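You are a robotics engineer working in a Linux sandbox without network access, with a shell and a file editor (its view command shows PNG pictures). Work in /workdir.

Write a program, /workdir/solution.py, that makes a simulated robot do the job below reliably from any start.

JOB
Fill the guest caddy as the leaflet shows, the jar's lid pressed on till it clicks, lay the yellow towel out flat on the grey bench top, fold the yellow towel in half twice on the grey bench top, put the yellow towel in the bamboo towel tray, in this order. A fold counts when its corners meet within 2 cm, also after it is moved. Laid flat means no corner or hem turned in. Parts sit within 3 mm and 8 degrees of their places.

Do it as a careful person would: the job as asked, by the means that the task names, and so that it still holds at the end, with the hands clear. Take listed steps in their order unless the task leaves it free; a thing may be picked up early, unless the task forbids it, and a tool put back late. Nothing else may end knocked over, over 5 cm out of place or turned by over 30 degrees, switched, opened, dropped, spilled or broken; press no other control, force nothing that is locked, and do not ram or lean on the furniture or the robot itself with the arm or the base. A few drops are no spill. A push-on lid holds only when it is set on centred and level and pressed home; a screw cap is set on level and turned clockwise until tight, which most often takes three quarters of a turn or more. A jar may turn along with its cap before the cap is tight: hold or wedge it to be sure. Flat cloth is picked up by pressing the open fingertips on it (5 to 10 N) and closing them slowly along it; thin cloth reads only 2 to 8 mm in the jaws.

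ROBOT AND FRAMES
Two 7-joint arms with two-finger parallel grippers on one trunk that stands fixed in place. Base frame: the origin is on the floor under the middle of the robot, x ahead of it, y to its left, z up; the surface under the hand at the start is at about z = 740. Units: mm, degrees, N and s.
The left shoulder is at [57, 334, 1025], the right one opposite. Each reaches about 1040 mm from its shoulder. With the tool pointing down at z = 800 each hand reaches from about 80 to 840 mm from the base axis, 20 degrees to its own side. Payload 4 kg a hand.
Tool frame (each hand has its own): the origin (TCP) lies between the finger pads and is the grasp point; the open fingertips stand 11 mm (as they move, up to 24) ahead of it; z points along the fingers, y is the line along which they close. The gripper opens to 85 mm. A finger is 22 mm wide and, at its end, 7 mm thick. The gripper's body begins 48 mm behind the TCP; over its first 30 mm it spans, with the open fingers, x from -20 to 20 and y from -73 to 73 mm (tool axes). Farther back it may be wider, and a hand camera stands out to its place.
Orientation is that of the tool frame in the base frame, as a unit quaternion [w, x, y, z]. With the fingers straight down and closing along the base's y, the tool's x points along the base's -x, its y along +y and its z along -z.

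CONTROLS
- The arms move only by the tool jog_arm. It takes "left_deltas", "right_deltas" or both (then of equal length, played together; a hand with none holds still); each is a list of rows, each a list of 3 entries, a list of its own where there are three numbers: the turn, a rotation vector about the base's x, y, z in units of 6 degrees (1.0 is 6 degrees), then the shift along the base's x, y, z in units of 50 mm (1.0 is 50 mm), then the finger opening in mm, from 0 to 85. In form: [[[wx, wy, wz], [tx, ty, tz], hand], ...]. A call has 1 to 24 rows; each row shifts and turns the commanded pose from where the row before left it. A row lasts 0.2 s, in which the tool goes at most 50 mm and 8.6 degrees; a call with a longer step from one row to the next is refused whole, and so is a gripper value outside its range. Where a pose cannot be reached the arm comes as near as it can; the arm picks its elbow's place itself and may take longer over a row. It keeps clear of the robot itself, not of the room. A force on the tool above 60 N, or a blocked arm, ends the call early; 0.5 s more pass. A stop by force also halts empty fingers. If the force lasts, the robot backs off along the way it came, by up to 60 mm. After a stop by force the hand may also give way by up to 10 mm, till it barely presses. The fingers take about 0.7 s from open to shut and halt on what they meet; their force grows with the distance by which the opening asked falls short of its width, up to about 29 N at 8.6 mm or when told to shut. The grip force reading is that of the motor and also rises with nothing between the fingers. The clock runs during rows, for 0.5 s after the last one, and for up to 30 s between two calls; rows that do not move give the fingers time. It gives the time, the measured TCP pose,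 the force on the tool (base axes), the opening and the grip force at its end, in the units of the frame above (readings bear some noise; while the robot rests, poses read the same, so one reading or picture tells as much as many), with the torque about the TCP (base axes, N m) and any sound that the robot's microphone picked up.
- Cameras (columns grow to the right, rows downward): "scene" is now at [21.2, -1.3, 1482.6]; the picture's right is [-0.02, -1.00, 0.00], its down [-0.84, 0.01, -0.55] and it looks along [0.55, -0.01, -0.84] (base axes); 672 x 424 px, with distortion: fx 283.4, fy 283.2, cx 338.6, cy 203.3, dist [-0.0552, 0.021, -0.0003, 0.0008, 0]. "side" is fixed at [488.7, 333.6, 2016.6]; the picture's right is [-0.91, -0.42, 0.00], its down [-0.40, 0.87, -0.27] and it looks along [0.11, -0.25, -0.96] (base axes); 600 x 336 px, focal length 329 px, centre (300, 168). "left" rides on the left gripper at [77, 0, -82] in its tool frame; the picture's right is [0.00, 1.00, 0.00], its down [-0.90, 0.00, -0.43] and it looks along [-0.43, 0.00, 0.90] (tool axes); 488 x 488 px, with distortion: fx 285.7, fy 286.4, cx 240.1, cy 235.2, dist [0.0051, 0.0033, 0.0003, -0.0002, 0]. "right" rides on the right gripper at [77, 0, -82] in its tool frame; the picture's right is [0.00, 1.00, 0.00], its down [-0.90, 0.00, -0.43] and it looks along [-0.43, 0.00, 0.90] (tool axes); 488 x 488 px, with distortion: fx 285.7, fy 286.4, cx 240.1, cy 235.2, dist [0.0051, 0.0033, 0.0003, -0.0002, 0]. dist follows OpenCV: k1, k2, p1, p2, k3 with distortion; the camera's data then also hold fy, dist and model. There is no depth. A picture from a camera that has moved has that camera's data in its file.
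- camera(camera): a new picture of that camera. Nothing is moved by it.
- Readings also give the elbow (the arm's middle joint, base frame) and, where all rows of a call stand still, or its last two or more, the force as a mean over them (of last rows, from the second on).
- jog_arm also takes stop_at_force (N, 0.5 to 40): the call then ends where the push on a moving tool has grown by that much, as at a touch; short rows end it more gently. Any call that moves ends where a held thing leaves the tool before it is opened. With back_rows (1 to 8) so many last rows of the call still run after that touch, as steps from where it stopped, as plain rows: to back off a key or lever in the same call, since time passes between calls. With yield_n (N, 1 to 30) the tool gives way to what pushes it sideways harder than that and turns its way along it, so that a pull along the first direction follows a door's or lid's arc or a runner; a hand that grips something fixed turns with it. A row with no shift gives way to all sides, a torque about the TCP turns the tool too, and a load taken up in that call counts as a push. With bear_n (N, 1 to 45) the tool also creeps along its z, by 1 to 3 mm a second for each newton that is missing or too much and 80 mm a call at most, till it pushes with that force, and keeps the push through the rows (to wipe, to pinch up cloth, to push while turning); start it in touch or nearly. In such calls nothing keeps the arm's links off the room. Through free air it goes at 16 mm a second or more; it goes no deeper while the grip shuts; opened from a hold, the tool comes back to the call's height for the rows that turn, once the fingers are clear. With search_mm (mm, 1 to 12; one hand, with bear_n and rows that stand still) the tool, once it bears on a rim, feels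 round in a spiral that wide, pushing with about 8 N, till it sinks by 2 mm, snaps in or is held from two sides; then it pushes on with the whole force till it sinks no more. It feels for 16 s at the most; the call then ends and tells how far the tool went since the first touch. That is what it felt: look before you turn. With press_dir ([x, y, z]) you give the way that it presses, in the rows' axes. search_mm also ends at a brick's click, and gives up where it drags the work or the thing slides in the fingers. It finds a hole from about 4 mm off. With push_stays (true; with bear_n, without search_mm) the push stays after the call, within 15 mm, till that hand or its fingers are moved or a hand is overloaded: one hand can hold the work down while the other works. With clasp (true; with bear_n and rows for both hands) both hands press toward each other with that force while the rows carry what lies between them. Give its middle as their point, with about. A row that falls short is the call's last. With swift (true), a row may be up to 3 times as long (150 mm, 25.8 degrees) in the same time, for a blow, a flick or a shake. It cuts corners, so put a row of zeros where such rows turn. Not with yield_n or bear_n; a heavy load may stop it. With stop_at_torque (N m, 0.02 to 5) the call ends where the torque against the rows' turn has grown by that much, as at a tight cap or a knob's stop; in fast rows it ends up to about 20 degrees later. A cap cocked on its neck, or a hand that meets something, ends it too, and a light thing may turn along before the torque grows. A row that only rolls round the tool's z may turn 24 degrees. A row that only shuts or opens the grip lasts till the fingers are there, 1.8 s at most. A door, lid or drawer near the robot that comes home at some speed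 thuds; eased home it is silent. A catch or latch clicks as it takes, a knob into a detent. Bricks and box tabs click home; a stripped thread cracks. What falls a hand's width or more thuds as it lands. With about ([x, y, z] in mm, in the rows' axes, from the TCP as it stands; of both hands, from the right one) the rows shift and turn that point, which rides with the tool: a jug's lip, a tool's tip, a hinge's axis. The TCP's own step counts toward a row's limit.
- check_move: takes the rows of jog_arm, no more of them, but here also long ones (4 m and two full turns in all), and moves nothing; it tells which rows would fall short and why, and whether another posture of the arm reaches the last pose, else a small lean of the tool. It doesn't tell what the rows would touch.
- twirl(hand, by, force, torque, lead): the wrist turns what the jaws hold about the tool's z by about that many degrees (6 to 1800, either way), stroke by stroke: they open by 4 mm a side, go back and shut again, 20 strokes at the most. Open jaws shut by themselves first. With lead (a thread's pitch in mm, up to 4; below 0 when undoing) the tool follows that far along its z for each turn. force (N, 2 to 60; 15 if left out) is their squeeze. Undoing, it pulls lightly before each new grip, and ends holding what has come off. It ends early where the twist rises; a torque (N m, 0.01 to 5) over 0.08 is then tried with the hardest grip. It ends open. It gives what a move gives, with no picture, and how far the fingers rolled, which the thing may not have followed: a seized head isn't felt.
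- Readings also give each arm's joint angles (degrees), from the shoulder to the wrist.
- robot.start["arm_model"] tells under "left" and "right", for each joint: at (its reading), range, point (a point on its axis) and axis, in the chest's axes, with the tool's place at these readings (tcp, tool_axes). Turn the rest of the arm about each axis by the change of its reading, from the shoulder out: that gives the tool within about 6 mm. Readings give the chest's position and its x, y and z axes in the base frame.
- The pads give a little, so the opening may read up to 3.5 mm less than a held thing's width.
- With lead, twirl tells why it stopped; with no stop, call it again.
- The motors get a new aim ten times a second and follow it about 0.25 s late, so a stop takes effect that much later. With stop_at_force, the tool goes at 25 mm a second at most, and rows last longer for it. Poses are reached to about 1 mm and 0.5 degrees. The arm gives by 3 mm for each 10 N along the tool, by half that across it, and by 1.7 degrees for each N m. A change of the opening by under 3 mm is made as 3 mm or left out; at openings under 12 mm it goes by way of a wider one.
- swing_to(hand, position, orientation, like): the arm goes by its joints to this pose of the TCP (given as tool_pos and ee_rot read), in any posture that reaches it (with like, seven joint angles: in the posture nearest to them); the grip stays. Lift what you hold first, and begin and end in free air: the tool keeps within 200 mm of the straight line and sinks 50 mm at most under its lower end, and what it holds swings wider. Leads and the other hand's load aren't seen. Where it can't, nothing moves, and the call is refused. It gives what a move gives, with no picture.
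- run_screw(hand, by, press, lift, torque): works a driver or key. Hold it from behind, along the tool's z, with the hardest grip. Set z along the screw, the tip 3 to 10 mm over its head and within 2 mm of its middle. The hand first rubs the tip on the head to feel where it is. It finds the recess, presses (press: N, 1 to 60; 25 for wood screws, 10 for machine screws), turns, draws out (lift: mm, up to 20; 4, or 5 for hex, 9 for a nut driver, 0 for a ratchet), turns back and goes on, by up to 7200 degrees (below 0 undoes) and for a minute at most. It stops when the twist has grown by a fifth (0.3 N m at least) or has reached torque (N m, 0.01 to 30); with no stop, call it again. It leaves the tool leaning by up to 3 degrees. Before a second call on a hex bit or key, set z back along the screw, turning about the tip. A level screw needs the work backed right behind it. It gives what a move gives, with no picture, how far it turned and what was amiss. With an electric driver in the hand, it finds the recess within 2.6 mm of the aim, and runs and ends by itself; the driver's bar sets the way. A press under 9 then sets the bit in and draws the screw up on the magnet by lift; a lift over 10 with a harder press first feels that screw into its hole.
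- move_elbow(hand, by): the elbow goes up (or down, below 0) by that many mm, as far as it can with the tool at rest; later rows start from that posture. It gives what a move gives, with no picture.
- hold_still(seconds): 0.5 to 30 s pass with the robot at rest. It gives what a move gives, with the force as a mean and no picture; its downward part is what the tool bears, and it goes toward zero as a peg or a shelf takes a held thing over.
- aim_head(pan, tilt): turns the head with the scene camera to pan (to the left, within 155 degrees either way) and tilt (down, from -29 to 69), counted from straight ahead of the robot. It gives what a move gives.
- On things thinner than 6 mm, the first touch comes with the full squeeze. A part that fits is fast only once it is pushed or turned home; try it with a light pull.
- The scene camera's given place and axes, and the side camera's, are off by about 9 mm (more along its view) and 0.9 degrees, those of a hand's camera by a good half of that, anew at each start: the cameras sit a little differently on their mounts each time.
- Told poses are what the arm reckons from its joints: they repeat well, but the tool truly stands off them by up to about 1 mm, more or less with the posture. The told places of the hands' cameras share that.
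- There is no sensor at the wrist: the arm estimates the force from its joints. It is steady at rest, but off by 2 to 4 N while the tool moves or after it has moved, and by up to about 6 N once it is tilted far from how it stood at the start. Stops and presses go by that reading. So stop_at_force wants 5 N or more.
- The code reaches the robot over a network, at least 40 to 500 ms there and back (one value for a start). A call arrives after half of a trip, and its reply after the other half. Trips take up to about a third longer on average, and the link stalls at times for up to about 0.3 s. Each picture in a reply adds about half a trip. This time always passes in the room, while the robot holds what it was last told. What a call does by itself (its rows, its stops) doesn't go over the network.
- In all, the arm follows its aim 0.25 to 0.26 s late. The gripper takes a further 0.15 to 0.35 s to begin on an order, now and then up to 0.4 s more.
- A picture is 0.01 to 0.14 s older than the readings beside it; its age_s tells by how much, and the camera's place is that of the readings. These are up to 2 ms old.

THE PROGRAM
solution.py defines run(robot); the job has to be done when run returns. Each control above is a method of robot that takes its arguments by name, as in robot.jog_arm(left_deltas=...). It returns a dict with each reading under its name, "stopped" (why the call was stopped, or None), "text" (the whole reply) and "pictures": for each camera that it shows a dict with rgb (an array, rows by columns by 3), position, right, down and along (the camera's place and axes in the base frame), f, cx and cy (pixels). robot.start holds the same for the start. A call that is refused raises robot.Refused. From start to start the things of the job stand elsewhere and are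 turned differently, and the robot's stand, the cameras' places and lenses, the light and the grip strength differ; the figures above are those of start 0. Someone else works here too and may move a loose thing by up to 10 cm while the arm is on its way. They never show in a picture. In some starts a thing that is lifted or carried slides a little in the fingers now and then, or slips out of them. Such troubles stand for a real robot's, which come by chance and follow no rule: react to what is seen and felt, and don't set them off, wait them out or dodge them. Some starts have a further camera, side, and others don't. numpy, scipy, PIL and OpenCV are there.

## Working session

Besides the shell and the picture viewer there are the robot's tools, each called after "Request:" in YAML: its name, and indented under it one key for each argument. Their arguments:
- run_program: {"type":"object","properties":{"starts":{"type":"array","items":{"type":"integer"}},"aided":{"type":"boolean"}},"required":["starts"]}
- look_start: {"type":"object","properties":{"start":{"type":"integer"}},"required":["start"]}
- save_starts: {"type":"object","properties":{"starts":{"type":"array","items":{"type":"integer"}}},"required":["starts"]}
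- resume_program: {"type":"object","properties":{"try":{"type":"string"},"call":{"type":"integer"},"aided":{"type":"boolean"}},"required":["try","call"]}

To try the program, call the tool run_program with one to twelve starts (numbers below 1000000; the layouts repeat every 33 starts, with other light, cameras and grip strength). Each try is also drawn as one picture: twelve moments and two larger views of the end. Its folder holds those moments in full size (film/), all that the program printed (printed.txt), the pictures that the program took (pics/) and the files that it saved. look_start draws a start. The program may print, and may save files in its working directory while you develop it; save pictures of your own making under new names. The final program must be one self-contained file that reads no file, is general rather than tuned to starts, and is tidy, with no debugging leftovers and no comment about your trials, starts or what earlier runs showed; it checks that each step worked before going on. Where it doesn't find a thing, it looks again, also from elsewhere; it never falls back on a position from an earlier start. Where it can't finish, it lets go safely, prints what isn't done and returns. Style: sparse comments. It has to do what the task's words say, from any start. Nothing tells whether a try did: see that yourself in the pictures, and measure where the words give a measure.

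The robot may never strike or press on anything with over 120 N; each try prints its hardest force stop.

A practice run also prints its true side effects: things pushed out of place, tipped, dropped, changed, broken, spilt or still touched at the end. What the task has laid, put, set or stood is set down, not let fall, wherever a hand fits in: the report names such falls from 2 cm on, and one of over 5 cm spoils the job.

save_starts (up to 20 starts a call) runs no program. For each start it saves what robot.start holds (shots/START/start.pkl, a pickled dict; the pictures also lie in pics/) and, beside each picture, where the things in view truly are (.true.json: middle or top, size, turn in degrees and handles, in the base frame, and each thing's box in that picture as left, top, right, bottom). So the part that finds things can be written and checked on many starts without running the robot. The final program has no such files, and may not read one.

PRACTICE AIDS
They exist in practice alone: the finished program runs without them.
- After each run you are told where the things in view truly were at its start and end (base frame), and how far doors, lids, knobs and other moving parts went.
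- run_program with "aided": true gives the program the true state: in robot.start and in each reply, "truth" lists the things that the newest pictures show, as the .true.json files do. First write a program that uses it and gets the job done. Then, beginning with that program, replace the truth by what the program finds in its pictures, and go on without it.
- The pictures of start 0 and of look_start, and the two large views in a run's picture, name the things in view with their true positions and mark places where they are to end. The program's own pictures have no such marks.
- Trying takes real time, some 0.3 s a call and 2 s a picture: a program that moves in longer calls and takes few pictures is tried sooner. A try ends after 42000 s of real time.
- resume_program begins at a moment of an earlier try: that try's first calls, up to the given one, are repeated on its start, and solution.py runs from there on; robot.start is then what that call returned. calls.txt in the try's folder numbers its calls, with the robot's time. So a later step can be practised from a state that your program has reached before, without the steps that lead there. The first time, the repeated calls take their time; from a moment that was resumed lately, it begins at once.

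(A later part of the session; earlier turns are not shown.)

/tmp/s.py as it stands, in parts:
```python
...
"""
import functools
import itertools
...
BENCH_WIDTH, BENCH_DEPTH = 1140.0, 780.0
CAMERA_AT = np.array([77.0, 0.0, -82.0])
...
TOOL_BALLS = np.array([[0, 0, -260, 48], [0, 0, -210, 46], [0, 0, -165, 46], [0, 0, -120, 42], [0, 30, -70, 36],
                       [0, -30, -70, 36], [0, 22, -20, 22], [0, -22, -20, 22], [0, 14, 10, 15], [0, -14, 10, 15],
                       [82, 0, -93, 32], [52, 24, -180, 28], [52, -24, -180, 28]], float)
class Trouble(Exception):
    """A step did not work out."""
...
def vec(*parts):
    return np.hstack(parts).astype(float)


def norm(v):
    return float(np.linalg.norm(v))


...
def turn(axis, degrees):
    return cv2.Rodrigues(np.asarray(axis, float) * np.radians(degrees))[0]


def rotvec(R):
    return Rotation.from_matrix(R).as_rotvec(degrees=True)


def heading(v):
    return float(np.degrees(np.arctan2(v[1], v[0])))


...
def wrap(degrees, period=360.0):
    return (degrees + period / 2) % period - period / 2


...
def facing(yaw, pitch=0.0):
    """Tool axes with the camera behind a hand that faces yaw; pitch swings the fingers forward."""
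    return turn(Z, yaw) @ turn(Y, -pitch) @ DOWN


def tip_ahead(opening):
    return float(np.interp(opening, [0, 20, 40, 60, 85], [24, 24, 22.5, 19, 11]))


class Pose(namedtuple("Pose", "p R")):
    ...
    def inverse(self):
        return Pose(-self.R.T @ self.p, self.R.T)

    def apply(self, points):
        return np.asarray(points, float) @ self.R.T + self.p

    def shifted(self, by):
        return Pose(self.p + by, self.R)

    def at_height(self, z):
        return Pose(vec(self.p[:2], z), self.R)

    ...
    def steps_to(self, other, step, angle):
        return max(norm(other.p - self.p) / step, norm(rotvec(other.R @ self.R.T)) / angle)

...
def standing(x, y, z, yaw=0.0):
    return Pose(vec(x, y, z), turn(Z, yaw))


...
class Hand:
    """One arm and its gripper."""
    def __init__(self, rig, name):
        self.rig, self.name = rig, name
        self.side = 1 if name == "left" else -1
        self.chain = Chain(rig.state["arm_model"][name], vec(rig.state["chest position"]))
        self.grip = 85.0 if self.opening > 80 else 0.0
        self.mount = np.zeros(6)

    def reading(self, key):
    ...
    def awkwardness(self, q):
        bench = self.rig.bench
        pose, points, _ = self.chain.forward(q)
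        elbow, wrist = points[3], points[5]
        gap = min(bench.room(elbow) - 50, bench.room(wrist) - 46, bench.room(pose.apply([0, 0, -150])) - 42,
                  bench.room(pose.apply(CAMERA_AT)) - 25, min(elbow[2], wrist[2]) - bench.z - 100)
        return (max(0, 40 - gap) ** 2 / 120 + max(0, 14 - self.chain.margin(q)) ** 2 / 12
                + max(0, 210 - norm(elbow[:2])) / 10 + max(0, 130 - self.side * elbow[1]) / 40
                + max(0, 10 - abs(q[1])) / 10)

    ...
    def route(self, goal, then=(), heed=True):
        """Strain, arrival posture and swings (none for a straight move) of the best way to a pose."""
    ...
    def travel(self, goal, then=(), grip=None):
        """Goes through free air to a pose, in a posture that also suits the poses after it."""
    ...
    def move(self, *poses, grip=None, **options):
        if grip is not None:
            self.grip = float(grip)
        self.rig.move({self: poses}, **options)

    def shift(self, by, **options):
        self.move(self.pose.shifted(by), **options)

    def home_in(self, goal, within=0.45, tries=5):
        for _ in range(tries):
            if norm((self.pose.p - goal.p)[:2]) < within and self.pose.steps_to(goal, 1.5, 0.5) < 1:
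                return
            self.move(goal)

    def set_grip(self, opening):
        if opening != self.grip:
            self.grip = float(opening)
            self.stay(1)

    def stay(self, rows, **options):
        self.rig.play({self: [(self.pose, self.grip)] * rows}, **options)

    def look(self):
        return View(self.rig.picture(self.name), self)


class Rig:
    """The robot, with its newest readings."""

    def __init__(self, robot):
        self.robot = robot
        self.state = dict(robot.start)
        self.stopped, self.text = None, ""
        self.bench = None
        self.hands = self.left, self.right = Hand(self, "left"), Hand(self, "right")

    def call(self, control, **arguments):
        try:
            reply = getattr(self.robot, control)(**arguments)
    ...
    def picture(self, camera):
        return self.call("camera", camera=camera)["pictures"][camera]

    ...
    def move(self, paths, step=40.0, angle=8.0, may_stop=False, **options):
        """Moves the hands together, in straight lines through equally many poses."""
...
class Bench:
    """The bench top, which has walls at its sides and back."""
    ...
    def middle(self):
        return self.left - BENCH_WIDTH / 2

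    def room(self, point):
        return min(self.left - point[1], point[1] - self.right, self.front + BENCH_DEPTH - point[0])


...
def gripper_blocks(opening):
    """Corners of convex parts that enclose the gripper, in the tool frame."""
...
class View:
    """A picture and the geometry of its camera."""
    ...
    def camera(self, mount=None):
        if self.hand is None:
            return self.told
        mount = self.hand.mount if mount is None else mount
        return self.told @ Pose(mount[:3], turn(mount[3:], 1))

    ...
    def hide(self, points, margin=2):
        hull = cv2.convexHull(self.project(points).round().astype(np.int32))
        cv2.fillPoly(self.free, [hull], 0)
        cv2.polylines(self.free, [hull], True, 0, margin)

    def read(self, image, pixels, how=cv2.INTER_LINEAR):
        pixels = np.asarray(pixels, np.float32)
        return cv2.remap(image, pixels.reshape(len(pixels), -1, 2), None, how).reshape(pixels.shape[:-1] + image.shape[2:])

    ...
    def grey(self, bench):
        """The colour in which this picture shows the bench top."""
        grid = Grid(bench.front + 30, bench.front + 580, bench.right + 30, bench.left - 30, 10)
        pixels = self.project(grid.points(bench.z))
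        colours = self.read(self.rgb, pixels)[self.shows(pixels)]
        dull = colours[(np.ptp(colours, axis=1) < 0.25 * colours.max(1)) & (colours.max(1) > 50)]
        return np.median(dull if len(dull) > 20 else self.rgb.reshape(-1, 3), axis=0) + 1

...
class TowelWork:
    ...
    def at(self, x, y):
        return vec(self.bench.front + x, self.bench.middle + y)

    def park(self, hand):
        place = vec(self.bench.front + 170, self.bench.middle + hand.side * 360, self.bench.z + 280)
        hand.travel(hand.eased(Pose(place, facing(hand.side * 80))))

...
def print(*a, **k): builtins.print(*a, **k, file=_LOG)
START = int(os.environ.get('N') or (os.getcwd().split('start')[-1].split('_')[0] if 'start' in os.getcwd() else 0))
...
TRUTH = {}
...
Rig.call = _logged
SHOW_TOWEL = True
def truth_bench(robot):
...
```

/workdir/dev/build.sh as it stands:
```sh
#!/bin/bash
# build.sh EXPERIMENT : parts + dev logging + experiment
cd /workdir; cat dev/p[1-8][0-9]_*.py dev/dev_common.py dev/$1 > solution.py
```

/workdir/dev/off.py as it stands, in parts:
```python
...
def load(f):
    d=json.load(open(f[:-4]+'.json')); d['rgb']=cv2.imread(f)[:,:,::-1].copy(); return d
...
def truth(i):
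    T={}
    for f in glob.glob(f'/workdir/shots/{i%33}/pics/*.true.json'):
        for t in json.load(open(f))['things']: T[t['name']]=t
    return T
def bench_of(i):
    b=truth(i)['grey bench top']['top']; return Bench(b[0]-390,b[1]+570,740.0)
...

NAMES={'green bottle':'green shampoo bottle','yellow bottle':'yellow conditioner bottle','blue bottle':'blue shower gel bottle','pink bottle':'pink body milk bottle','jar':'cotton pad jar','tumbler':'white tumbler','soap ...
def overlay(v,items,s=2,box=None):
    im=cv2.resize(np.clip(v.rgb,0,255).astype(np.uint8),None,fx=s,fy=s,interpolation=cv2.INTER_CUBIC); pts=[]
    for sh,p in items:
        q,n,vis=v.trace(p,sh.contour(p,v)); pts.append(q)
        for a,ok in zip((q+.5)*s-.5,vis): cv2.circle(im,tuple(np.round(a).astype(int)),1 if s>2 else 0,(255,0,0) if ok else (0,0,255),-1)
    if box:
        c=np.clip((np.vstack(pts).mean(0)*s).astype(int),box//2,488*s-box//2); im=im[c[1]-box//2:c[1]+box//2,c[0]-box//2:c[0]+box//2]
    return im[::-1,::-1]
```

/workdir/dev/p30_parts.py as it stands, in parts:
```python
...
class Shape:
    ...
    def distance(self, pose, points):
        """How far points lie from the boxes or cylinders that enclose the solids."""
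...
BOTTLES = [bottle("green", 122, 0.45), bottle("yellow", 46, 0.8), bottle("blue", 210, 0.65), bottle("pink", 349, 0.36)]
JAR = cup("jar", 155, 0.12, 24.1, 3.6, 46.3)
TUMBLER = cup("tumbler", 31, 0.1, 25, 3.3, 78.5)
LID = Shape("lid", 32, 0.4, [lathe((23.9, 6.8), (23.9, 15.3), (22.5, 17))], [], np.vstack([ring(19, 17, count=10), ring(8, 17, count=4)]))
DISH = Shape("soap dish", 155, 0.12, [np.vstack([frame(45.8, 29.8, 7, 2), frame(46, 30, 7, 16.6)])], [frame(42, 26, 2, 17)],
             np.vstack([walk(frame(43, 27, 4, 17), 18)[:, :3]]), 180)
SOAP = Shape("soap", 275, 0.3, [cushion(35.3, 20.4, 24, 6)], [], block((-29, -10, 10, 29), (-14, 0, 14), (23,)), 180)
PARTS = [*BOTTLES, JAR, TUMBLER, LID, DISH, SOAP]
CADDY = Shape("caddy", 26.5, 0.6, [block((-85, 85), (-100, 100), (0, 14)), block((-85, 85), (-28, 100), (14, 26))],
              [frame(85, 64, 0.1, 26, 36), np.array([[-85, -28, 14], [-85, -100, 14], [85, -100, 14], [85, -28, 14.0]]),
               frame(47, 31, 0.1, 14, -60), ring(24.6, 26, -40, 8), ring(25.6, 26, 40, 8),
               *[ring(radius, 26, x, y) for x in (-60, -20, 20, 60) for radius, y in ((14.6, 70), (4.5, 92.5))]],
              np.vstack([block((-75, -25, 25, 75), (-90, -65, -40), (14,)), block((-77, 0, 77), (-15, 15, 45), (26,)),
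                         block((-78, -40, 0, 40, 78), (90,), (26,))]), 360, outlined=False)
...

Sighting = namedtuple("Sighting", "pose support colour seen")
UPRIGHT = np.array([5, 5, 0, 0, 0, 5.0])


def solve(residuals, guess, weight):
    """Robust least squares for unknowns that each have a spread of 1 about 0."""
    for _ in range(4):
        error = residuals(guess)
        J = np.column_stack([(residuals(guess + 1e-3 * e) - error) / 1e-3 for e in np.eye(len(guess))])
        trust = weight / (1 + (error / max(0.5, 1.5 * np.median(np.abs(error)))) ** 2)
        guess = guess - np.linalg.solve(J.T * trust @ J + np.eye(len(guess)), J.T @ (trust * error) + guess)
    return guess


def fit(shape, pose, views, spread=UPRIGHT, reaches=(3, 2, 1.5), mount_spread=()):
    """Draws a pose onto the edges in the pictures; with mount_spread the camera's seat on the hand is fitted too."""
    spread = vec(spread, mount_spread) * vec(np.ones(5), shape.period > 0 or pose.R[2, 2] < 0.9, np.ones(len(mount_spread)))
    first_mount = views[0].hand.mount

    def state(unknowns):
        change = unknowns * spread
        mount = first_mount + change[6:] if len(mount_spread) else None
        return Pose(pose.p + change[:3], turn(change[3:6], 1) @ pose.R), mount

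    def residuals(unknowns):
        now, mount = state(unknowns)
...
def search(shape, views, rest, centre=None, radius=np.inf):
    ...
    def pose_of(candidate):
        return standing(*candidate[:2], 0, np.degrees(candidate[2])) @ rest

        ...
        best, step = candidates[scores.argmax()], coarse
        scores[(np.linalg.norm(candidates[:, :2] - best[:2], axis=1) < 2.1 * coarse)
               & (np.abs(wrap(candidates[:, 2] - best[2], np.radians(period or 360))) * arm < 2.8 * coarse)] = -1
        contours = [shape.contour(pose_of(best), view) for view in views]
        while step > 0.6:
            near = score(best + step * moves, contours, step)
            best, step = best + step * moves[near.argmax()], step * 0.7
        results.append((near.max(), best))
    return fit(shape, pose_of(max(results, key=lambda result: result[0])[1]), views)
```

```bash
cd /workdir; python3 - <<'E'
s=open('dev/p30_parts.py').read()
s=s.replace('''reaches=(3, 2, 1.5), mount_spread=()):
    """Draws a pose onto the edges in the pictures; with mount_spread the camera's seat on the hand is fitted too."""
    spread = vec(spread, mount_spread) * vec(np.ones(5), shape.period > 0 or pose.R[2, 2] < 0.9, np.ones(len(mount_spread)))
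''','''reaches=(3, 2, 1.5), axes=np.eye(3), mount_spread=()):
    """Draws a pose onto the edges in the pictures; with mount_spread the camera's seat on the hand is fitted too."""
    spread = vec(spread, mount_spread)
''').replace('return Pose(pose.p + change[:3], turn(change[3:6], 1) @ pose.R), mount','''middle = pose.apply(shape.size * Z / 2)
        R = turn(axes @ change[3:6], 1)
        return Pose(middle + axes @ change[:3] + R @ (pose.p - middle), R @ pose.R), mount''')
s=s.replace('''Sighting = namedtuple("Sighting", "pose support colour seen")
UPRIGHT = np.array([5, 5, 0, 0, 0, 5.0])
''','''UPRIGHT = np.array([5, 5, 0, 0, 0, 5.0])


class Sighting(namedtuple("Sighting", "pose support colour seen")):
    """A pose, with the shares of its edges that were found, of its colour, and of it that was in sight."""

    @property
    def merit(self):
        return self.support * min(1, self.colour / 0.25) * min(1, self.seen / 0.4)

    @property
    def good(self):
        return self.merit > 0.52
''')
s=s.replace('''    return fit(shape, pose_of(max(results, key=lambda result: result[0])[1]), views)''','''    pose = pose_of(max(results, key=lambda result: result[0])[1])
    return fit(shape, pose, views, UPRIGHT * [1, 1, 1, 1, 1, period > 0])''')
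open('dev/p30_parts.py','w').write(s)
s=open('dev/p10_core.py').read()
s=s.replace("        self.mount = np.zeros(6)\n","        self.mount, self.grey = np.zeros(6), None\n")
s=s.replace('''    def look(self):
        return View(self.rig.picture(self.name), self)
''','''    def look(self):
        view = View(self.rig.picture(self.name), self)
        if self.grey is None:
            self.grey = view.grey(self.rig.bench)
        return view

    def look_at(self, target, yaw, pitch, distance):
        """Takes a picture with a point in the middle of the part that the fingers leave free."""
        for aside, more in itertools.product((0, -25, 25, -50, 50), (0, 12, -12, 24)):
            R = facing(yaw + aside, pitch + more)
            pose = Pose(target - R @ (CAMERA_AT + distance * turn(Y, -10) @ Z), R)
            if self.route(pose)[0] < 5:
                self.travel(pose, grip=85)
                return self.look()
        raise Trouble(f"the {self.name} hand cannot look at {target.round()}")
''')
s=s.replace('''    def room(self, point):
        return min(self.left - point[1], point[1] - self.right, self.front + BENCH_DEPTH - point[0])''','''    def at(self, x, y, height=0.0):
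        return vec(self.front + x, self.middle + y, self.z + height)

    def room(self, points):
        """How far points are from the walls, and from whatever leans on the back one."""
        x, y, z = np.transpose(points)
        back = self.front + np.minimum(BENCH_DEPTH, 585 + 0.7 * (z - self.z))
        return np.minimum(BENCH_WIDTH / 2 - abs(y - self.middle), back - x)''')
s=s.replace('''        gap = min(bench.room(elbow) - 50, bench.room(wrist) - 46, bench.room(pose.apply([0, 0, -150])) - 42,
                  bench.room(pose.apply(CAMERA_AT)) - 25, min(elbow[2], wrist[2]) - bench.z - 100)''','''        gap = min(*bench.room([elbow, wrist, *pose.apply([[0, 0, -150], CAMERA_AT])]) - [50, 46, 42, 25],
                  min(elbow[2], wrist[2]) - bench.z - 100)''')
open('dev/p10_core.py','w').write(s)
E
cat > dev/p35_caddy.py <<'E'


# ---------------------------------------------------------------- filling the caddy

TRAY_FLOOR, TRAY_RIM, CLEAR_HEIGHT = 6.0, 13.0, 100.0
PITCHES = {0: 0, 12: 0.5, -12: 0.8, 22: 1.5, -22: 2, 32: 3, -32: 3.5, 45: 5, -45: 5.5}

# Where each part belongs in the caddy's frame, and how deep it goes in there.
SEATS = {**{part: (standing(x, 70, 8), 18) for part, x in zip(BOTTLES, (-60, -20, 20, 60))},
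         JAR: (standing(-40, 8, 8), 18), TUMBLER: (standing(40, 8, 8), 18), LID: (standing(-40, 8, 47.2), 6.8),
         DISH: (standing(0, -60, 8), 6), SOAP: (standing(0, -60, 12), 13)}

# The middle of the pads' contact, the line they close along, and how far they may reach below that middle.
Grip = namedtuple("Grip", "point closing width opening room cost")
GRIPS = {**dict.fromkeys(BOTTLES, [Grip((0, 0, 48), 0, 28, 40, 11, 0), Grip((0, 0, 73), 0, 19, 31, 6, 2)]),
         JAR: [Grip((0, 0, 35), 0, 48, 60, 12, 0)], TUMBLER: [Grip((0, 0, 62), 0, 50, 62, 15, 0)],
         LID: [Grip((0, 0, 12.5), 0, 48, 60, 4, 0)],
         DISH: [Grip((0, 28, 12.8), 90, 4, 14, 4.2, 0), Grip((44, 0, 12.8), 0, 4, 14, 4.2, 1.5)],
         SOAP: [Grip((0, 0, 17), 90, 40, 51, 5, 0), Grip((0, 0, 17), 0, 70, 82, 5, 2)]}
Transfer = namedtuple("Transfer", "grip tool spin_from spin_to then")


@functools.cache
def gripper_balls(opening):
    """Points (x, y, z, radius) that cover the gripper and its camera."""
    points = np.vstack([a + t * (b - a) for part in gripper_blocks(opening)[:1] + gripper_blocks(opening)[2:]
                        for a, b in itertools.combinations(part, 2) for t in (0, 0.25, 0.5, 0.75, 1)])
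    points = np.unique(points.round(1), axis=0)
    return np.vstack([np.c_[points, np.zeros(len(points))], TOOL_BALLS[TOOL_BALLS[:, 2] < -90]])


def spun(pose, degrees):
    return pose @ standing(0, 0, 0, degrees)


class CaddyWork:
    def __init__(self, rig):
        self.rig, self.hand = rig, rig.left
        self.caddy, self.loose, self.placed = None, {}, {}

    @property
    def bench(self):
        return self.rig.bench

    def things(self):
        return {**self.loose, **{part: self.caddy @ pose for part, pose in self.placed.items()}}

    def seat(self, part):
        seat = SEATS[part][0]
        under = {LID: JAR, SOAP: DISH}.get(part)
        if under in self.placed:
            seat = Pose(vec(self.placed[under].p[:2], seat.p[2]), seat.R)
        return self.caddy @ seat

    # ---- looking

    def masked(self, view, shape, held=()):
        """The view without the things that may stand in front of a shape."""
        view, eye, things = copy.copy(view), view.camera().p, self.things()
        view.free = view.free.copy()
        for other, pose in [*things.items(), *held]:
            if shape is CADDY or (other is not shape and shape in things and (other, shape) not in ((JAR, LID), (DISH, SOAP))
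                                  and norm((pose.p - eye)[:2]) < norm((things[shape].p - eye)[:2])):
                view.hide(pose.apply(other.points), 5)
        return view

    def survey(self, first_views):
        """Finds the caddy, sets the hand camera's seat by it, and finds the walls and the parts."""
        hand = self.hand
        self.find_caddy()
        views = [hand.look_at(self.caddy.p, yaw, pitch, 270) for yaw, pitch in ((-25, 20), (25, -5), (70, 22), (115, 0))]
        first = search(CADDY, views[1:2], standing(0, 0, self.bench.z)).pose
        sighting = fit(CADDY, first, views, [8, 8, 0.5, 0, 0, 3], (9, 7, 5, 4, 3, 2, 1.5), mount_spread=[4, 4, 4, 0.6, 0.6, 0.6])
        report("calibration", CADDY, sighting, hand.mount)
        if not sighting.good:
            raise Trouble("the caddy does not keep its place from picture to picture")
        self.caddy = sighting.pose
        views = [hand.look_at(self.bench.at(440, 430, 30), yaw, pitch, 300) for yaw, pitch in ((90, 8), (40, 18))]
        self.rig.bench = find_bench(first_views + views)
        report("bench", vars(self.bench))
        for part in PARTS:
            sighting = search(part, views, standing(0, 0, self.bench.z + TRAY_FLOOR))
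            report("survey", part, sighting)
            if sighting.good:
                self.loose[part] = sighting.pose

    def find_caddy(self):
        for x, y, yaw in ((370, 160, 25), (330, 0, 0), (330, 300, 70)):
            view = self.hand.look_at(self.bench.at(x, y), yaw, 0, 430)
            sighting = search(CADDY, [view], standing(0, 0, self.bench.z))
            report("find", CADDY, sighting)
            if sighting.good:
                self.caddy = sighting.pose
                return
        raise Trouble("the caddy was not found")

    def find_part(self, part):
        """Looks for a part that is not where it was last seen."""
        last = self.loose.pop(part, None)
        targets = [self.bench.at(*place) for place in ((430, 420), (370, 180), (180, 330), (200, 0))]
        for target in ([vec(last.p[:2], self.bench.z)] if last else []) + targets:
            views = [self.hand.look_at(target, yaw, 8, 330) for yaw in (80, 20)]
            sightings = [search(part, views, standing(0, 0, self.bench.z + z)) for z in (0, TRAY_FLOOR)]
            sighting = max(sightings, key=lambda s: s.merit)
            report("find", part, sighting)
            if sighting.good:
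                self.loose[part] = sighting.pose
                return
        raise Trouble(f"the {part.name} was not found")

    def check_caddy(self, view, held=()):
        """Takes up the caddy's place from a picture; false if it is not to be seen there."""
        view = self.masked(view, CADDY, held)
        sighting = fit(CADDY, self.caddy, [view], [1, 1, 0, 0, 0, 0.7])
        report("caddy", CADDY, sighting, sighting.pose.p - self.caddy.p)
        if sighting.support < 0.55:
            sighting = search(CADDY, [view], standing(0, 0, self.caddy.p[2]))
            report("caddy again", CADDY, sighting)
        if sighting.support < 0.55 or sighting.seen < 0.12:
            return False
        self.caddy = sighting.pose
        return True

    # ---- planning

    def clearance(self, tool, opening, part, floor):
        balls = gripper_balls(opening)
        points, radii = tool.apply(balls[:, :3]), balls[:, 3]
        gaps = [self.bench.room(points) - 5, points[:, 2] - floor, CADDY.distance(self.caddy, points)]
        gaps += [other.distance(pose, points) for other, pose in self.things().items()
                 if other is not part and norm((pose.p - tool.p)[:2]) < 180]
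        return min(float((gap - radii).min()) for gap in gaps), min(float((gap - radii)[points[:, 2] > points[:, 2].min() + 14].min()) for gap in gaps)

    def lifted(self, tool, pose):
        return tool.shifted(Z * (self.bench.z + CLEAR_HEIGHT - pose.p[2]))

    def plan(self, part):
        """The grip and the turns about the part's axis that best suit both ends of its way."""
        hand, source, seat = self.hand, self.loose[part], self.seat(part)
        spins = range(0, 360, part.period or 15)

        def options(pose, tool, grip, floor):
            for spin in spins:
                down = spun(pose, spin) @ tool
                wrists = [at.apply([0, 0, -hand.chain.lengths[2]]) for at in (down, self.lifted(down, pose))]
                span = max(norm(wrist - hand.chain.shoulder) for wrist in wrists)
                room = self.bench.room(wrists[0]) - 46
                if span < 722 and room > 15 and down.R[2, 2] < -0.6:
                    tips, rest = self.clearance(down, grip.opening, part, floor)
                    if tips > (-2 if part is SOAP else 0.5) and rest > 2:
                        yield max(0, span - 685) / 10 + max(0, 12 - rest) / 2.5 + max(0, 60 - room) / 15, spin, down

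        ranked = []
        for grip, side, pitch in itertools.product(GRIPS[part], (90, -90) if part is DISH else (90,), PITCHES):
            R = facing(grip.closing + side, pitch)
            beyond = (grip.room - 11 * abs(R[2, 0])) / -R[2, 2]
            tool = Pose(grip.point + (beyond - tip_ahead(grip.width)) * R[:, 2], R)
            ends = list(options(seat, tool, grip, self.bench.z))
            for a, b in itertools.product(options(source, tool, grip, source.p[2] + 1) if ends else (), ends):
                turning = norm(rotvec(b[2].R @ a[2].R.T))
                aside = norm(self.caddy.inverse().apply(b[2].apply([60, 0, 0]))[:2])
                cost = grip.cost + PITCHES[pitch] * max(1, 8 / grip.room) + a[0] + b[0] + turning / 120 + aside / 100
                if turning < 165:
                    ranked.append((cost + norm(rotvec(a[2].R @ hand.pose.R.T)) / 200, grip, tool, a, b))
        best, chosen = np.inf, None
        for tried, (cost, grip, tool, a, b) in enumerate(sorted(ranked, key=lambda entry: entry[0])[:150]):
            if cost >= best or (chosen and tried > 25):
                break
            then = [a[2], self.lifted(a[2], source), self.lifted(b[2], seat), b[2]]
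            strain = hand.route(then[1], then)[0]
            if strain < 10 and cost + strain < best:
                best, chosen = cost + strain, Transfer(grip, tool, a[1], b[1], then)
                note = (round(cost, 1), round(strain, 1), grip.point, 'pitch', round(np.degrees(np.arccos(-tool.R[2, 2]))), 'yaw', round(wrap(a[2].yaw + 180)), round(wrap(b[2].yaw + 180)), tried)
        if chosen is None:
            raise Trouble(f"there is no way to take the {part.name}")
        report("plan", part.name, note)
        return chosen

    # ---- handling

    def take(self, part):
        """Picks a part up; gives the transfer that was chosen."""
        hand = self.hand
        for _ in range(4):
            if part not in self.loose:
                self.find_part(part)
            transfer, before = self.plan(part), self.loose[part]
            hand.travel(transfer.then[1], transfer.then, grip=85)
            view = self.masked(hand.look(), part)
            sighting = search(part, [view], standing(0, 0, before.p[2]), before.p, 8)
            report("hover", part, sighting, sighting.pose.p - before.p)
            if not sighting.good:
                self.find_part(part)
                continue
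            yaw = before.yaw + wrap(sighting.pose.yaw - before.yaw, part.period or 1e-6)
            self.loose[part] = pose = standing(*sighting.pose.p, yaw)
            if pose.steps_to(before, 6, 5) < 1:
                break
        else:
            raise Trouble(f"the {part.name} does not keep its place")
        down = spun(pose, transfer.spin_from) @ transfer.tool
        hand.move(down.shifted(Z * max(25, part.size[2] - transfer.grip.point[2] + 22)), grip=transfer.grip.opening)
        hand.move(down, step=5, stop_at_force=10)
        if self.rig.stopped:
            self.rise()
            del self.loose[part]
            raise Trouble(f"something is in the way at the {part.name}")
        hand.home_in(down, 0.6, 2)
        hand.set_grip(0)
        report("grip", part.name, hand.opening, (hand.pose.p - down.p))
        if not max(1.5, transfer.grip.width - 5) < hand.opening < transfer.grip.width + 3:
            hand.set_grip(transfer.grip.opening)
            self.rise()
            del self.loose[part]
            raise Trouble(f"the {part.name} was missed")
        # The pads centre the part between them and leave it where it was along them.
        held = hand.pose.inverse() @ spun(pose, transfer.spin_from)
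        ideal = transfer.tool.inverse()
        return transfer, Pose(vec(held.p[0], ideal.p[1], held.p[2]), ideal.R)

    def rise(self):
        pose = self.hand.pose
        self.hand.move(pose.at_height(max(pose.p[2], self.bench.z + CLEAR_HEIGHT + 35)), may_stop=True)

    def gauge(self, part, held, view):
        """How a part really sits in the fingers."""
        tool = self.hand.pose
        sighting = fit(part, tool @ held, [view], [0.6, 0.6, 0.5, 0.15, 0.4, 0.4], axes=tool.R)
        seen = tool.inverse() @ sighting.pose
        report("gauge", part, sighting, seen.p - held.p, rotvec(seen.R @ held.R.T))
        wide = fit(part, tool @ held, [view], [5, 0.7, 5, 0.2, 5, 0.7], (12, 9, 6, 4, 3, 2, 1.5), tool.R)
        slid = tool.inverse() @ wide.pose
        report("gauge wide", part, wide, slid.p - held.p, rotvec(slid.R @ held.R.T))
        return slid if wide.support > sighting.support + 0.12 else seen

    def put(self, part):
        hand, depth = self.hand, SEATS[part][1]
        transfer, held = self.take(part)
        last = self.loose.pop(part)
        try:
            hand.move(self.lifted(hand.pose, last), step=25)
            for _ in range(3):
                seat = spun(self.seat(part), transfer.spin_to)
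                hand.move(self.lifted(seat @ held.inverse(), seat), step=30)
                view = hand.look()
                held = self.gauge(part, held, view)
                if not self.check_caddy(view, [(part, hand.pose @ held)]):
                    raise Trouble("the caddy is not where it was")
                if norm(self.seat(part).p - seat.p) < 6:
                    break
            home = spun(self.seat(part), transfer.spin_to) @ held.inverse()
            self.insert(part, home, depth)
        except Trouble:
            report("lost", part.name, hand.opening, self.rig.text[-300:])
            self.rig.picture("scene"); self.rig.picture("left")
            self.loose[part] = last
            raise
        hand.set_grip(transfer.grip.opening)
        hand.move(self.lifted(hand.pose, self.seat(part)))
        hand.set_grip(85)
        self.placed[part] = SEATS[part][0]
        view = hand.look()
        self.check_caddy(view)
        sighting = fit(part, self.seat(part), [self.masked(view, part)], [2, 2, 0, 0, 0, 2], (4, 3, 2, 1.5))
        report("placed", part, sighting, self.caddy.inverse().apply(sighting.pose.p) - SEATS[part][0].p)
        report("placed z", part, fit(part, self.seat(part), [self.masked(view, part)], [2, 2, 3, 0, 0, 2], (4, 3, 2, 1.5)))
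        if sighting.good:
            self.placed[part] = self.caddy.inverse() @ sighting.pose

    def insert(self, part, home, depth):
        hand = self.hand
        above = home.shifted(Z * (depth + 4))
        hand.move(above, step=20)
        hand.home_in(above, 0.35)
        hand.move(home.shifted(-2 * Z), step=2.5, stop_at_force=6)
        short = hand.pose.p[2] - home.p[2]
        report("insert", part.name, round(short, 1), hand.pose.p - home.p, hand.force, self.rig.stopped)
        if part is LID or short > 3.5:
            hand.stay(2, bear_n=25 if part is LID else 10, search_mm=4, press_dir=[0, 0, -1])
            report("search", part.name, hand.pose.p - home.p, hand.force, self.rig.text[-400:])
        if part is LID:
            hand.stay(6, bear_n=42, press_dir=[0, 0, -1])
            report("press", part.name, hand.pose.p - home.p, hand.force, self.rig.text[-400:])
E
sed -i 's/^import functools$/import copy\nimport functools/' dev/p10_core.py
python3 - <<'E'
s=open('/workdir/dev/dev_common.py').read()
s+='''
NAMES={'green bottle':'green shampoo bottle','yellow bottle':'yellow conditioner bottle','blue bottle':'blue shower gel bottle','pink bottle':'pink body milk bottle','jar':'cotton pad jar','tumbler':'white tumbler','soap dish':'guest soap dish','soap':'lavender soap bar','lid':'wooden jar lid','caddy':'walnut guest caddy','towel tray':'bamboo towel tray'}
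def report(what, *a):
    a=list(a)
    if a and isinstance(a[0],Shape):
        sh,s=a[:2]; t=TRUTH.get(NAMES[sh.name],{}); c=s.pose.apply(sh.size*Z/2)
        a[:2]=[sh.name,c,'yaw %.1f'%s.pose.yaw if sh.period else '','q %.2f %.2f %.2f'%tuple(s[1:]),'err',c-vec(t.get('centre',t.get('top',[0,0,0]))),'tilt',t.get('tilt'),'|']
    print('  >',what,*a)
'''
s=s.replace("SHOW_TOWEL = True","SHOW_TOWEL = False")
open('/workdir/dev/dev_common.py','w').write(s)
E
cat > dev/x8.py <<'E'
@guarded
def run(robot):
    rig=Rig(robot); L,R=rig.hands
    first=[View(p) for n,p in robot.start['pictures'].items() if n not in ('left','right')]
    b=rig.bench=find_bench(first)
    if b.room(L.pose.p)<120: L.shift(Y*(b.room(L.pose.p)-120))
    TowelWork(rig,0).park(R)
    w=CaddyWork(rig); w.survey(first)
    for part in PARTS:
        for attempt in range(2):
            try: w.put(part); break
            except Trouble as e:
                print('Trouble',e)
                if L.grip==0 and L.opening>2: return
                w.rise()
    rig.picture('scene')
E
cat > dev/fake8.py <<'E'
def _true(sh):
    t=TRUTH[NAMES[sh.name]]; return standing(*t['centre'][:2],t['foot_top_z'][0],t['yaw'] if sh.period else 0)
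def search(sh,*a,**k): return Sighting(_true(sh),1,1,1)
def fit(sh,pose,*a,**k): return Sighting(pose,1,1,1)
def find_bench(v):
    b=TRUTH['grey bench top']['top']; return Bench(b[0]-390,b[1]+570,740.)
_take=CaddyWork.take
_sg=Hand.set_grip
def _set(h,o):
    _sg(h,o)
    if o==0: h.rig.state['left_opening']=W[0]
Hand.set_grip=_set
_plan=CaddyWork.plan; W=[0]
def _p(s,part):
    t=_plan(s,part); W[0]=t.grip.width; return t
CaddyWork.plan=_p
for f in __import__('glob').glob(f'/workdir/shots/{START}/pics/*.true.json'):
    for t in __import__('json').load(open(f))['things']: TRUTH[t['name']]=t
E
dev/build.sh x8.py; cat solution.py dev/fake8.py > /tmp/s.py; time (V=0 N=0 python3 dev/mock.py 0 /tmp/s.py | grep -E "plan|!!!|Trouble|Error|swing|File|^[0-9]")
```

```text
  > plan green bottle (3.5, 0.0, (0, 0, 73), 'pitch', 12, 'yaw', 60, 22, 3)
  > plan yellow bottle (4.0, 0.0, (0, 0, 48), 'pitch', 12, 'yaw', 90, 37, 4)
  > plan blue bottle (1.8, 0.0, (0, 0, 48), 'pitch', 12, 'yaw', 15, 37, 0)
  > plan pink bottle (2.1, 0.0, (0, 0, 48), 'pitch', 12, 'yaw', 60, 52, 3)
  > plan jar (1.6, 0.0, (0, 0, 35), 'pitch', 12, 'yaw', 120, 127, 1)
  > plan tumbler (0.9, 0.0, (0, 0, 62), 'pitch', 0, 'yaw', 165, 172, 0)
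  > plan lid (1.2, 0.0, (0, 0, 12.5), 'pitch', 0, 'yaw', 120, 112, 0)
  > plan soap dish (2.5, 0.0, (0, 28, 12.8), 'pitch', 12, 'yaw', 93, 52, 1)
  > plan soap (6.5, 0.0, (0, 0, 17), 'pitch', 0, 'yaw', -177, 142, 0)
8.538928747177124
real	0m9.335s
user	0m9.325s
sys	0m0.150s
```

```bash
cd /workdir; cat > dev/mockall.sh <<'E'
#!/bin/bash
# mockall.sh FAKE [starts] : plans of all layouts with the kinematic mock
cd /workdir; cat solution.py dev/$1 > /tmp/s.py; shift
one(){ V=0 N=$1 python3 dev/mock.py $1 /tmp/s.py > /tmp/mock_$1.txt 2>&1; }; export -f one
echo ${@:-$(seq 0 32)} | tr ' ' '\n' | OMP_NUM_THREADS=1 xargs -P2 -I{} bash -c 'one {}'
E
chmod +x dev/mockall.sh; time dev/mockall.sh fake8.py; for i in $(seq 0 32); do echo "$i: $(grep '> plan' /tmp/mock_$i.txt | sed -E 's/.*plan ([a-z]+)[a-z ]* \(([0-9.]+), ([0-9.]+), \(([0-9]+), ([0-9]+), ([0-9.]+)\), .pitch., ([0-9]+).*/\1 \2+\3 z\6 p\7,/' | tr '\n' ' ') sw$(grep -c swing /tmp/mock_$i.txt) $(grep -E '!!!|Trouble|Error' /tmp/mock_$i.txt | head -3)"; done | sed 's/+0.0//g'
```

```text
0: green 3.5 z73 p12, yellow 4.0 z48 p12, blue 1.8 z48 p12, pink 2.1 z48 p12, jar 1.6 z35 p12, tumbler 0.9 z62 p0, lid 1.2 z12.5 p0, soap 2.5 z12.8 p12, soap 6.5 z17 p0,  sw0 
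1: green 3.7 z73 p12, yellow 3.3 z48 p12, blue 2.0 z48 p12, pink 2.2 z48 p12, jar 1.6 z35 p12, tumbler 0.8 z62 p0, lid 1.1 z12.5 p0, soap 3.0 z12.8 p0, soap 14.9+1.9 z17 p22,  sw0 
2: green 3.5 z48 p0, yellow 2.7 z48 p12, blue 1.6 z48 p0, pink 2.2 z48 p12, jar 1.6 z35 p12, tumbler 0.8 z62 p0, lid 1.0 z12.5 p0, soap 3.0 z12.8 p0, soap 6.7 z17 p0,  sw2 
3: green 3.1 z73 p12, yellow 2.5 z48 p12, blue 2.4 z48 p12, pink 2.5 z48 p12, jar 0.9 z35 p0, tumbler 0.7 z62 p0, lid 1.0 z12.5 p0, soap 1.8 z12.8 p0, soap 3.5+0.2 z17 p0,  sw0 
4: green 3.7+1.5 z73 p12, yellow 4.1+1.5 z48 p12, blue 1.6+1.5 z48 p12, pink 2.2 z48 p12, jar 2.0 z35 p12, tumbler 0.8 z62 p0, lid 1.3 z12.5 p0, soap 3.3 z12.8 p0,  sw9 Trouble there is no way to take the soap
Trouble there is no way to take the soap
5: green 2.6 z48 p0, yellow 2.7 z48 p12, blue 2.3 z48 p0, pink 2.0 z48 p12, jar 1.5 z35 p12, tumbler 0.8+1.5 z62 p0, lid 1.1 z12.5 p0, soap 2.9 z12.8 p0, soap 3.0 z17 p0,  sw2 
6: green 4.1 z73 p12, yellow 4.2 z48 p12, blue 1.6 z48 p12, pink 1.4 z48 p12, jar 1.8 z35 p12, tumbler 0.9 z62 p0, lid 1.2 z12.5 p0, soap 2.3 z12.8 p0, soap 4.3+1.5 z17 p0,  sw1 
7: green 3.7 z73 p12, yellow 5.1+0.1 z48 p12, blue 2.4 z48 p12, pink 2.3 z48 p12, jar 2.0 z35 p12, tumbler 0.8 z62 p0, lid 1.2 z12.5 p0, soap 2.8 z12.8 p12,  sw0 Trouble there is no way to take the soap
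Trouble there is no way to take the soap
8: green 3.8 z73 p12, yellow 3.9 z73 p12, blue 2.5 z48 p0, pink 1.3 z48 p12, jar 1.6 z35 p12, tumbler 0.8 z62 p0, lid 1.1 z12.5 p0, soap 2.9 z12.8 p0, soap 4.0+0.5 z17 p0,  sw0 
9: green 3.1 z48 p0, yellow 2.9 z48 p12, blue 1.7 z48 p0, pink 2.4 z48 p12, jar 1.9 z35 p12, tumbler 0.8 z62 p0, lid 1.2 z12.5 p0, soap 2.9 z12.8 p12,  sw2 Trouble there is no way to take the soap
Trouble there is no way to take the soap
10: green 3.6 z48 p0, yellow 3.7 z48 p12, blue 1.8+0.1 z48 p12, pink 2.4 z48 p12, jar 1.8 z35 p12, tumbler 0.9 z62 p0, lid 1.3 z12.5 p0, soap 3.0 z12.8 p12, soap 4.4+1.5 z17 p0,  sw2 
11: green 3.3 z73 p12, yellow 3.0+0.4 z48 p12, blue 2.0 z48 p12, pink 1.9 z48 p12, jar 1.4 z35 p12, tumbler 1.0 z62 p0, lid 1.0 z12.5 p0, soap 2.7 z12.8 p12,  sw2 Trouble there is no way to take the soap
Trouble there is no way to take the soap
12: green 3.5 z73 p12, yellow 2.4 z48 p12, blue 1.8 z48 p12, pink 1.9 z48 p12, jar 1.6 z35 p12, tumbler 1.1 z62 p0, lid 1.0 z12.5 p0, soap 2.2 z12.8 p0, soap 4.0 z17 p0,  sw0 
13: green 3.8 z48 p0, yellow 3.9 z48 p12, blue 2.4 z48 p12, pink 2.3 z48 p12, jar 1.8 z35 p12, tumbler 0.9 z62 p0, lid 1.2 z12.5 p0, soap 2.9 z12.8 p12, soap 6.6+1.5 z17 p0,  sw2 
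14: green 3.5 z73 p12, yellow 3.8 z73 p12, blue 2.1 z48 p12, pink 1.8 z48 p12, jar 1.6 z35 p12, tumbler 0.8+1.5 z62 p0, lid 1.1 z12.5 p0, soap 3.2 z12.8 p0,  sw4 Trouble there is no way to take the soap
Trouble there is no way to take the soap
15: green 3.3 z73 p12, yellow 3.9 z48 p12, blue 2.0 z48 p12, pink 2.6 z48 p12, jar 1.4 z35 p12, tumbler 0.8 z62 p0, lid 1.0 z12.5 p0, soap 2.6 z12.8 p12, soap 3.4 z17 p0,  sw0 
16: green 4.5 z73 p12, yellow 5.9 z73 p22, blue 2.1 z48 p12, pink 1.7+1.5 z48 p12, jar 1.7 z35 p12, tumbler 1.8 z62 p12, lid 1.3 z12.5 p0, soap 3.9 z12.8 p0, soap 6.2+1.2 z17 p0,  sw1 
17: green 2.9 z48 p0, yellow 2.6 z48 p12, blue 1.9+0.1 z48 p12, pink 1.2 z48 p12, jar 1.1 z35 p0, tumbler 0.6 z62 p0, lid 1.0 z12.5 p0, soap 3.2 z12.8 p0, soap 4.5 z17 p0,  sw0 
18: green 4.0 z73 p12, yellow 4.1 z48 p12, blue 1.9+0.3 z48 p12, pink 2.3 z48 p12, jar 1.8 z35 p12, tumbler 0.8 z62 p0, lid 1.2 z12.5 p0, soap 3.3 z12.8 p0, soap 12.4 z17 p22,  sw0 
19: green 3.2 z73 p12, yellow 3.3 z73 p12, blue 2.5 z48 p12, pink 1.9 z48 p12, jar 1.3 z35 p12, tumbler 0.9 z62 p0, lid 1.1 z12.5 p0, soap 2.4 z12.8 p12, soap 3.0 z17 p0,  sw0 
20: green 3.1 z48 p0, yellow 2.3 z48 p12, blue 2.2 z48 p0, pink 2.0 z48 p12, jar 1.7 z35 p12, tumbler 0.9 z62 p0, lid 1.2 z12.5 p0, soap 2.4 z12.8 p0, soap 6.3 z17 p0,  sw0 
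21: green 3.8 z73 p12, yellow 3.9 z73 p12, blue 1.7+0.1 z48 p12, pink 1.3 z48 p12, jar 1.6 z35 p12, tumbler 0.8 z62 p0, lid 1.1 z12.5 p0, soap 3.1 z12.8 p0, soap 4.0 z17 p0,  sw2 
22: green 4.3 z73 p12, yellow 4.1 z48 p12, blue 1.6 z48 p12, pink 1.9 z48 p12, jar 1.7 z35 p0, tumbler 0.7 z62 p0, lid 1.3 z12.5 p0, soap 3.6 z12.8 p0, soap 9.3+0.3 z17 p0,  sw0 
23: green 3.1 z48 p0, yellow 3.7 z48 p12, blue 1.6+0.2 z48 p12, pink 2.5 z48 p12, jar 1.8 z35 p12, tumbler 0.8 z62 p0, lid 1.2 z12.5 p0, soap 2.8 z12.8 p12, soap 4.3 z17 p0,  sw0 
24: green 4.0 z73 p12, yellow 3.7 z48 p12, blue 2.1 z48 p0, pink 2.4 z48 p12, jar 1.8 z35 p12, tumbler 0.9 z62 p0, lid 1.2 z12.5 p0, soap 3.6 z12.8 p0,  sw3 Trouble there is no way to take the soap
Trouble there is no way to take the soap
25: green 3.7 z73 p12, yellow 4.2 z73 p12, blue 2.5 z48 p0, pink 2.2 z48 p12, jar 1.6 z35 p12, tumbler 0.9 z62 p0, lid 1.2 z12.5 p0, soap 2.8 z12.8 p12,  sw4 Trouble there is no way to take the soap
Trouble there is no way to take the soap
26: green 3.1 z48 p0, yellow 3.1 z48 p12, blue 2.2 z48 p12, pink 3.0 z48 p12, jar 1.4 z35 p12, tumbler 0.8 z62 p0, lid 1.0 z12.5 p0, soap 2.5 z12.8 p12, soap 12.6+0.2 z17 p22,  sw4 
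27: green 3.5 z73 p12, yellow 3.0 z48 p12, blue 2.0 z48 p12, pink 2.3 z48 p12, jar 1.7 z35 p12, tumbler 1.3 z62 p12, lid 1.1 z12.5 p0, soap 4.0 z12.8 p0, soap 6.7 z17 p0,  sw1 
28: green 3.6 z73 p12, yellow 3.0+0.4 z48 p12, blue 2.2 z48 p0, pink 2.4 z48 p12, jar 1.9 z35 p12, tumbler 0.8 z62 p0, lid 1.2 z12.5 p0, soap 2.7 z12.8 p0, soap 11.7 z17 p22,  sw0 
29: green 4.2 z48 p0, yellow 3.7 z48 p12, blue 1.8 z48 p12, pink 1.8 z48 p12, jar 1.8 z35 p12, tumbler 0.6 z62 p0, lid 1.1 z12.5 p0, soap 3.3 z12.8 p0, soap 4.2 z17 p0,  sw4 
30: green 3.2 z73 p12, yellow 4.0 z73 p12, blue 2.2 z48 p12, pink 2.6 z48 p12, jar 1.5+1.5 z35 p12, tumbler 0.8 z62 p0, lid 1.1 z12.5 p0, soap 1.8 z12.8 p0, soap 3.3 z17 p0,  sw4 
31: green 3.7 z48 p0, yellow 3.2 z48 p12, blue 2.1 z48 p12, pink 2.1 z48 p12, jar 1.6 z35 p12, tumbler 0.8 z62 p0, lid 1.1 z12.5 p0, soap 3.3 z12.8 p12, soap 8.2+0.1 z17 p0,  sw0 
32: green 3.7 z73 p12, yellow 4.1 z73 p12, blue 2.6 z48 p12, pink 1.4 z48 p12, jar 1.6 z35 p12, tumbler 0.7 z62 p0, lid 1.0 z12.5 p0, soap 3.0 z12.8 p0, soap 6.8 z17 p0,  sw4 
real	4m5.317s
user	7m55.130s
sys	0m3.419s
```

```bash
cd /workdir/dev; cat > t12.py <<'E'
from off import *
class R_: pass
for i in (1,4,7,9,11,14,18,22,24,25,26,28,31):
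    t=truth(i)['walnut guest caddy']; C=standing(*t['centre'][:2],740,t['yaw']); s=C@SEATS[SOAP][0]
    w=CaddyWork.__new__(CaddyWork); w.rig=R_(); w.rig.bench=bench_of(i); w.caddy=C; w.loose={}; w.placed={p:SEATS[p][0] for p in PARTS[:-1]}
    r=s.p-[60,330,1025]; out=[]
    for grip in GRIPS[SOAP]:
        for pitch in PITCHES:
            R=facing(grip.closing+90,pitch); beyond=(grip.room-11*abs(R[2,0]))/-R[2,2]; tool=Pose(grip.point+(beyond-tip_ahead(grip.width))*R[:,2],R)
            for spin in (0,180):
                d=spun(s,spin)@tool; sp=[norm(a.apply([0,0,-309.5])-[60,330,1025]) for a in (d,w.lifted(d,s))]
                c=w.clearance(d,grip.opening,SOAP,740)
                if sp[0]<730 and c[1]>-6: out.append('w%d p%d span %d/%d clr %.0f/%.0f'%(grip.width,pitch,*sp,*c))
    print(i,'dist %.0f'%norm(r[:2]),'radial vs long axis %.0f'%wrap(heading(r)-s.yaw),'right dist %.0f'%norm((s.p-[60,-330,0])[:2]),out[:9])
E
python3 t12.py
```

```text
1 dist 639 radial vs long axis -31 right dist 716 ['w40 p0 span 642/658 clr -2/-2', 'w40 p0 span 642/658 clr -2/-2', 'w40 p12 span 584/601 clr -1/-1', 'w40 p-12 span 584/601 clr -1/-1', 'w40 p22 span 538/553 clr -5/-5', 'w40 p-22 span 538/553 clr -5/-5', 'w40 p32 span 496/508 clr -4/-4', 'w40 p-32 span 496/508 clr -4/-4', 'w70 p0 span 641/656 clr 3/22']
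4 dist 544 radial vs long axis -170 right dist 760 ['w40 p0 span 548/566 clr -2/-2', 'w40 p0 span 548/566 clr -2/-2', 'w40 p12 span 615/630 clr -1/-1', 'w40 p-12 span 615/630 clr -1/-1', 'w40 p22 span 668/680 clr -5/-5', 'w40 p-22 span 668/680 clr -5/-5', 'w40 p32 span 719/727 clr -4/-4', 'w40 p-32 span 719/727 clr -4/-4', 'w70 p0 span 547/564 clr 3/22']
7 dist 562 radial vs long axis 154 right dist 735 ['w40 p0 span 566/583 clr -2/-2', 'w40 p0 span 566/583 clr -2/-2', 'w40 p12 span 627/642 clr -1/-1', 'w40 p-12 span 627/642 clr -1/-1', 'w40 p22 span 677/689 clr -5/-5', 'w40 p-22 span 677/689 clr -5/-5', 'w40 p32 span 725/734 clr -4/-4', 'w40 p-32 span 725/734 clr -4/-4', 'w70 p0 span 565/582 clr 3/22']
9 dist 510 radial vs long axis 170 right dist 735 ['w40 p0 span 514/534 clr -2/-2', 'w40 p0 span 514/534 clr -2/-2', 'w40 p12 span 581/597 clr -1/-1', 'w40 p-12 span 581/597 clr -1/-1', 'w40 p22 span 634/647 clr -5/-5', 'w40 p-22 span 634/647 clr -5/-5', 'w40 p32 span 684/693 clr -4/-4', 'w40 p-32 span 684/693 clr -4/-4', 'w70 p0 span 514/532 clr 3/22']
11 dist 512 radial vs long axis 99 right dist 737 ['w40 p0 span 516/536 clr -2/-2', 'w40 p0 span 516/536 clr -2/-2', 'w40 p12 span 530/548 clr -1/-1', 'w40 p-12 span 530/548 clr -1/-1', 'w40 p22 span 547/562 clr -5/-5', 'w40 p-22 span 547/562 clr -5/-5', 'w40 p32 span 566/577 clr -4/-4', 'w40 p-32 span 566/577 clr -4/-4', 'w70 p0 span 516/534 clr 3/22']
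14 dist 511 radial vs long axis 124 right dist 737 ['w40 p0 span 516/535 clr -2/-2', 'w40 p0 span 516/535 clr -2/-2', 'w40 p12 span 556/573 clr -1/-1', 'w40 p-12 span 556/573 clr -1/-1', 'w40 p22 span 591/605 clr -5/-5', 'w40 p-22 span 591/605 clr -5/-5', 'w40 p32 span 627/637 clr -4/-4', 'w40 p-32 span 627/637 clr -4/-4', 'w70 p0 span 515/533 clr 3/22']
18 dist 587 radial vs long axis -162 right dist 807 ['w40 p0 span 591/608 clr -2/-2', 'w40 p0 span 591/608 clr -2/-2', 'w40 p12 span 656/670 clr -1/-1', 'w40 p-12 span 656/670 clr -1/-1', 'w40 p22 span 708/719 clr -5/-5', 'w40 p-22 span 708/719 clr -5/-5', 'w70 p0 span 590/606 clr 3/22', 'w70 p0 span 590/606 clr 3/17', 'w70 p12 span 614/629 clr 3/17']
22 dist 595 radial vs long axis -150 right dist 798 ['w40 p0 span 598/615 clr -2/-2', 'w40 p0 span 598/615 clr -2/-2', 'w40 p12 span 658/672 clr -1/-1', 'w40 p-12 span 658/672 clr -1/-1', 'w40 p22 span 706/718 clr -5/-5', 'w40 p-22 span 706/718 clr -5/-5', 'w70 p0 span 598/613 clr 3/22', 'w70 p0 span 598/613 clr 3/17', 'w70 p12 span 633/647 clr 3/17']
24 dist 582 radial vs long axis -164 right dist 818 ['w40 p0 span 586/603 clr -2/-2', 'w40 p0 span 586/603 clr -2/-2', 'w40 p12 span 651/665 clr -1/-1', 'w40 p-12 span 651/665 clr -1/-1', 'w40 p22 span 703/715 clr -5/-5', 'w40 p-22 span 703/715 clr -5/-5', 'w70 p0 span 585/601 clr 3/22', 'w70 p0 span 585/601 clr 3/17', 'w70 p12 span 606/621 clr 3/17']
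25 dist 536 radial vs long axis 167 right dist 801 ['w40 p0 span 540/559 clr -2/-2', 'w40 p0 span 540/559 clr -2/-2', 'w40 p12 span 606/622 clr -1/-1', 'w40 p-12 span 606/622 clr -1/-1', 'w40 p22 span 659/672 clr -5/-5', 'w40 p-22 span 659/672 clr -5/-5', 'w40 p32 span 710/718 clr -4/-4', 'w40 p-32 span 710/718 clr -4/-4', 'w70 p0 span 540/557 clr 3/22']
26 dist 522 radial vs long axis 25 right dist 666 ['w40 p0 span 527/545 clr -2/-2', 'w40 p0 span 527/545 clr -2/-2', 'w40 p12 span 466/486 clr -1/-1', 'w40 p-12 span 466/486 clr -1/-1', 'w40 p22 span 416/436 clr -5/-5', 'w40 p-22 span 416/436 clr -5/-5', 'w40 p32 span 371/388 clr -4/-4', 'w40 p-32 span 371/388 clr -4/-4', 'w70 p0 span 526/544 clr 3/22']
28 dist 539 radial vs long axis 146 right dist 729 ['w40 p0 span 543/561 clr -2/-2', 'w40 p0 span 543/561 clr -2/-2', 'w40 p12 span 600/616 clr -1/-1', 'w40 p-12 span 600/616 clr -1/-1', 'w40 p22 span 647/660 clr -5/-5', 'w40 p-22 span 647/660 clr -5/-5', 'w40 p32 span 692/701 clr -4/-4', 'w40 p-32 span 692/701 clr -4/-4', 'w70 p0 span 542/559 clr 3/22']
31 dist 570 radial vs long axis -58 right dist 616 ['w40 p0 span 574/591 clr -2/-2', 'w40 p0 span 574/591 clr -2/-2', 'w40 p12 span 541/558 clr -1/-1', 'w40 p-12 span 541/558 clr -1/-1', 'w40 p22 span 518/534 clr -5/-5', 'w40 p-22 span 518/534 clr -5/-5', 'w40 p32 span 501/513 clr -4/-4', 'w40 p-32 span 501/513 clr -4/-4', 'w70 p0 span 573/589 clr 3/22']
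```

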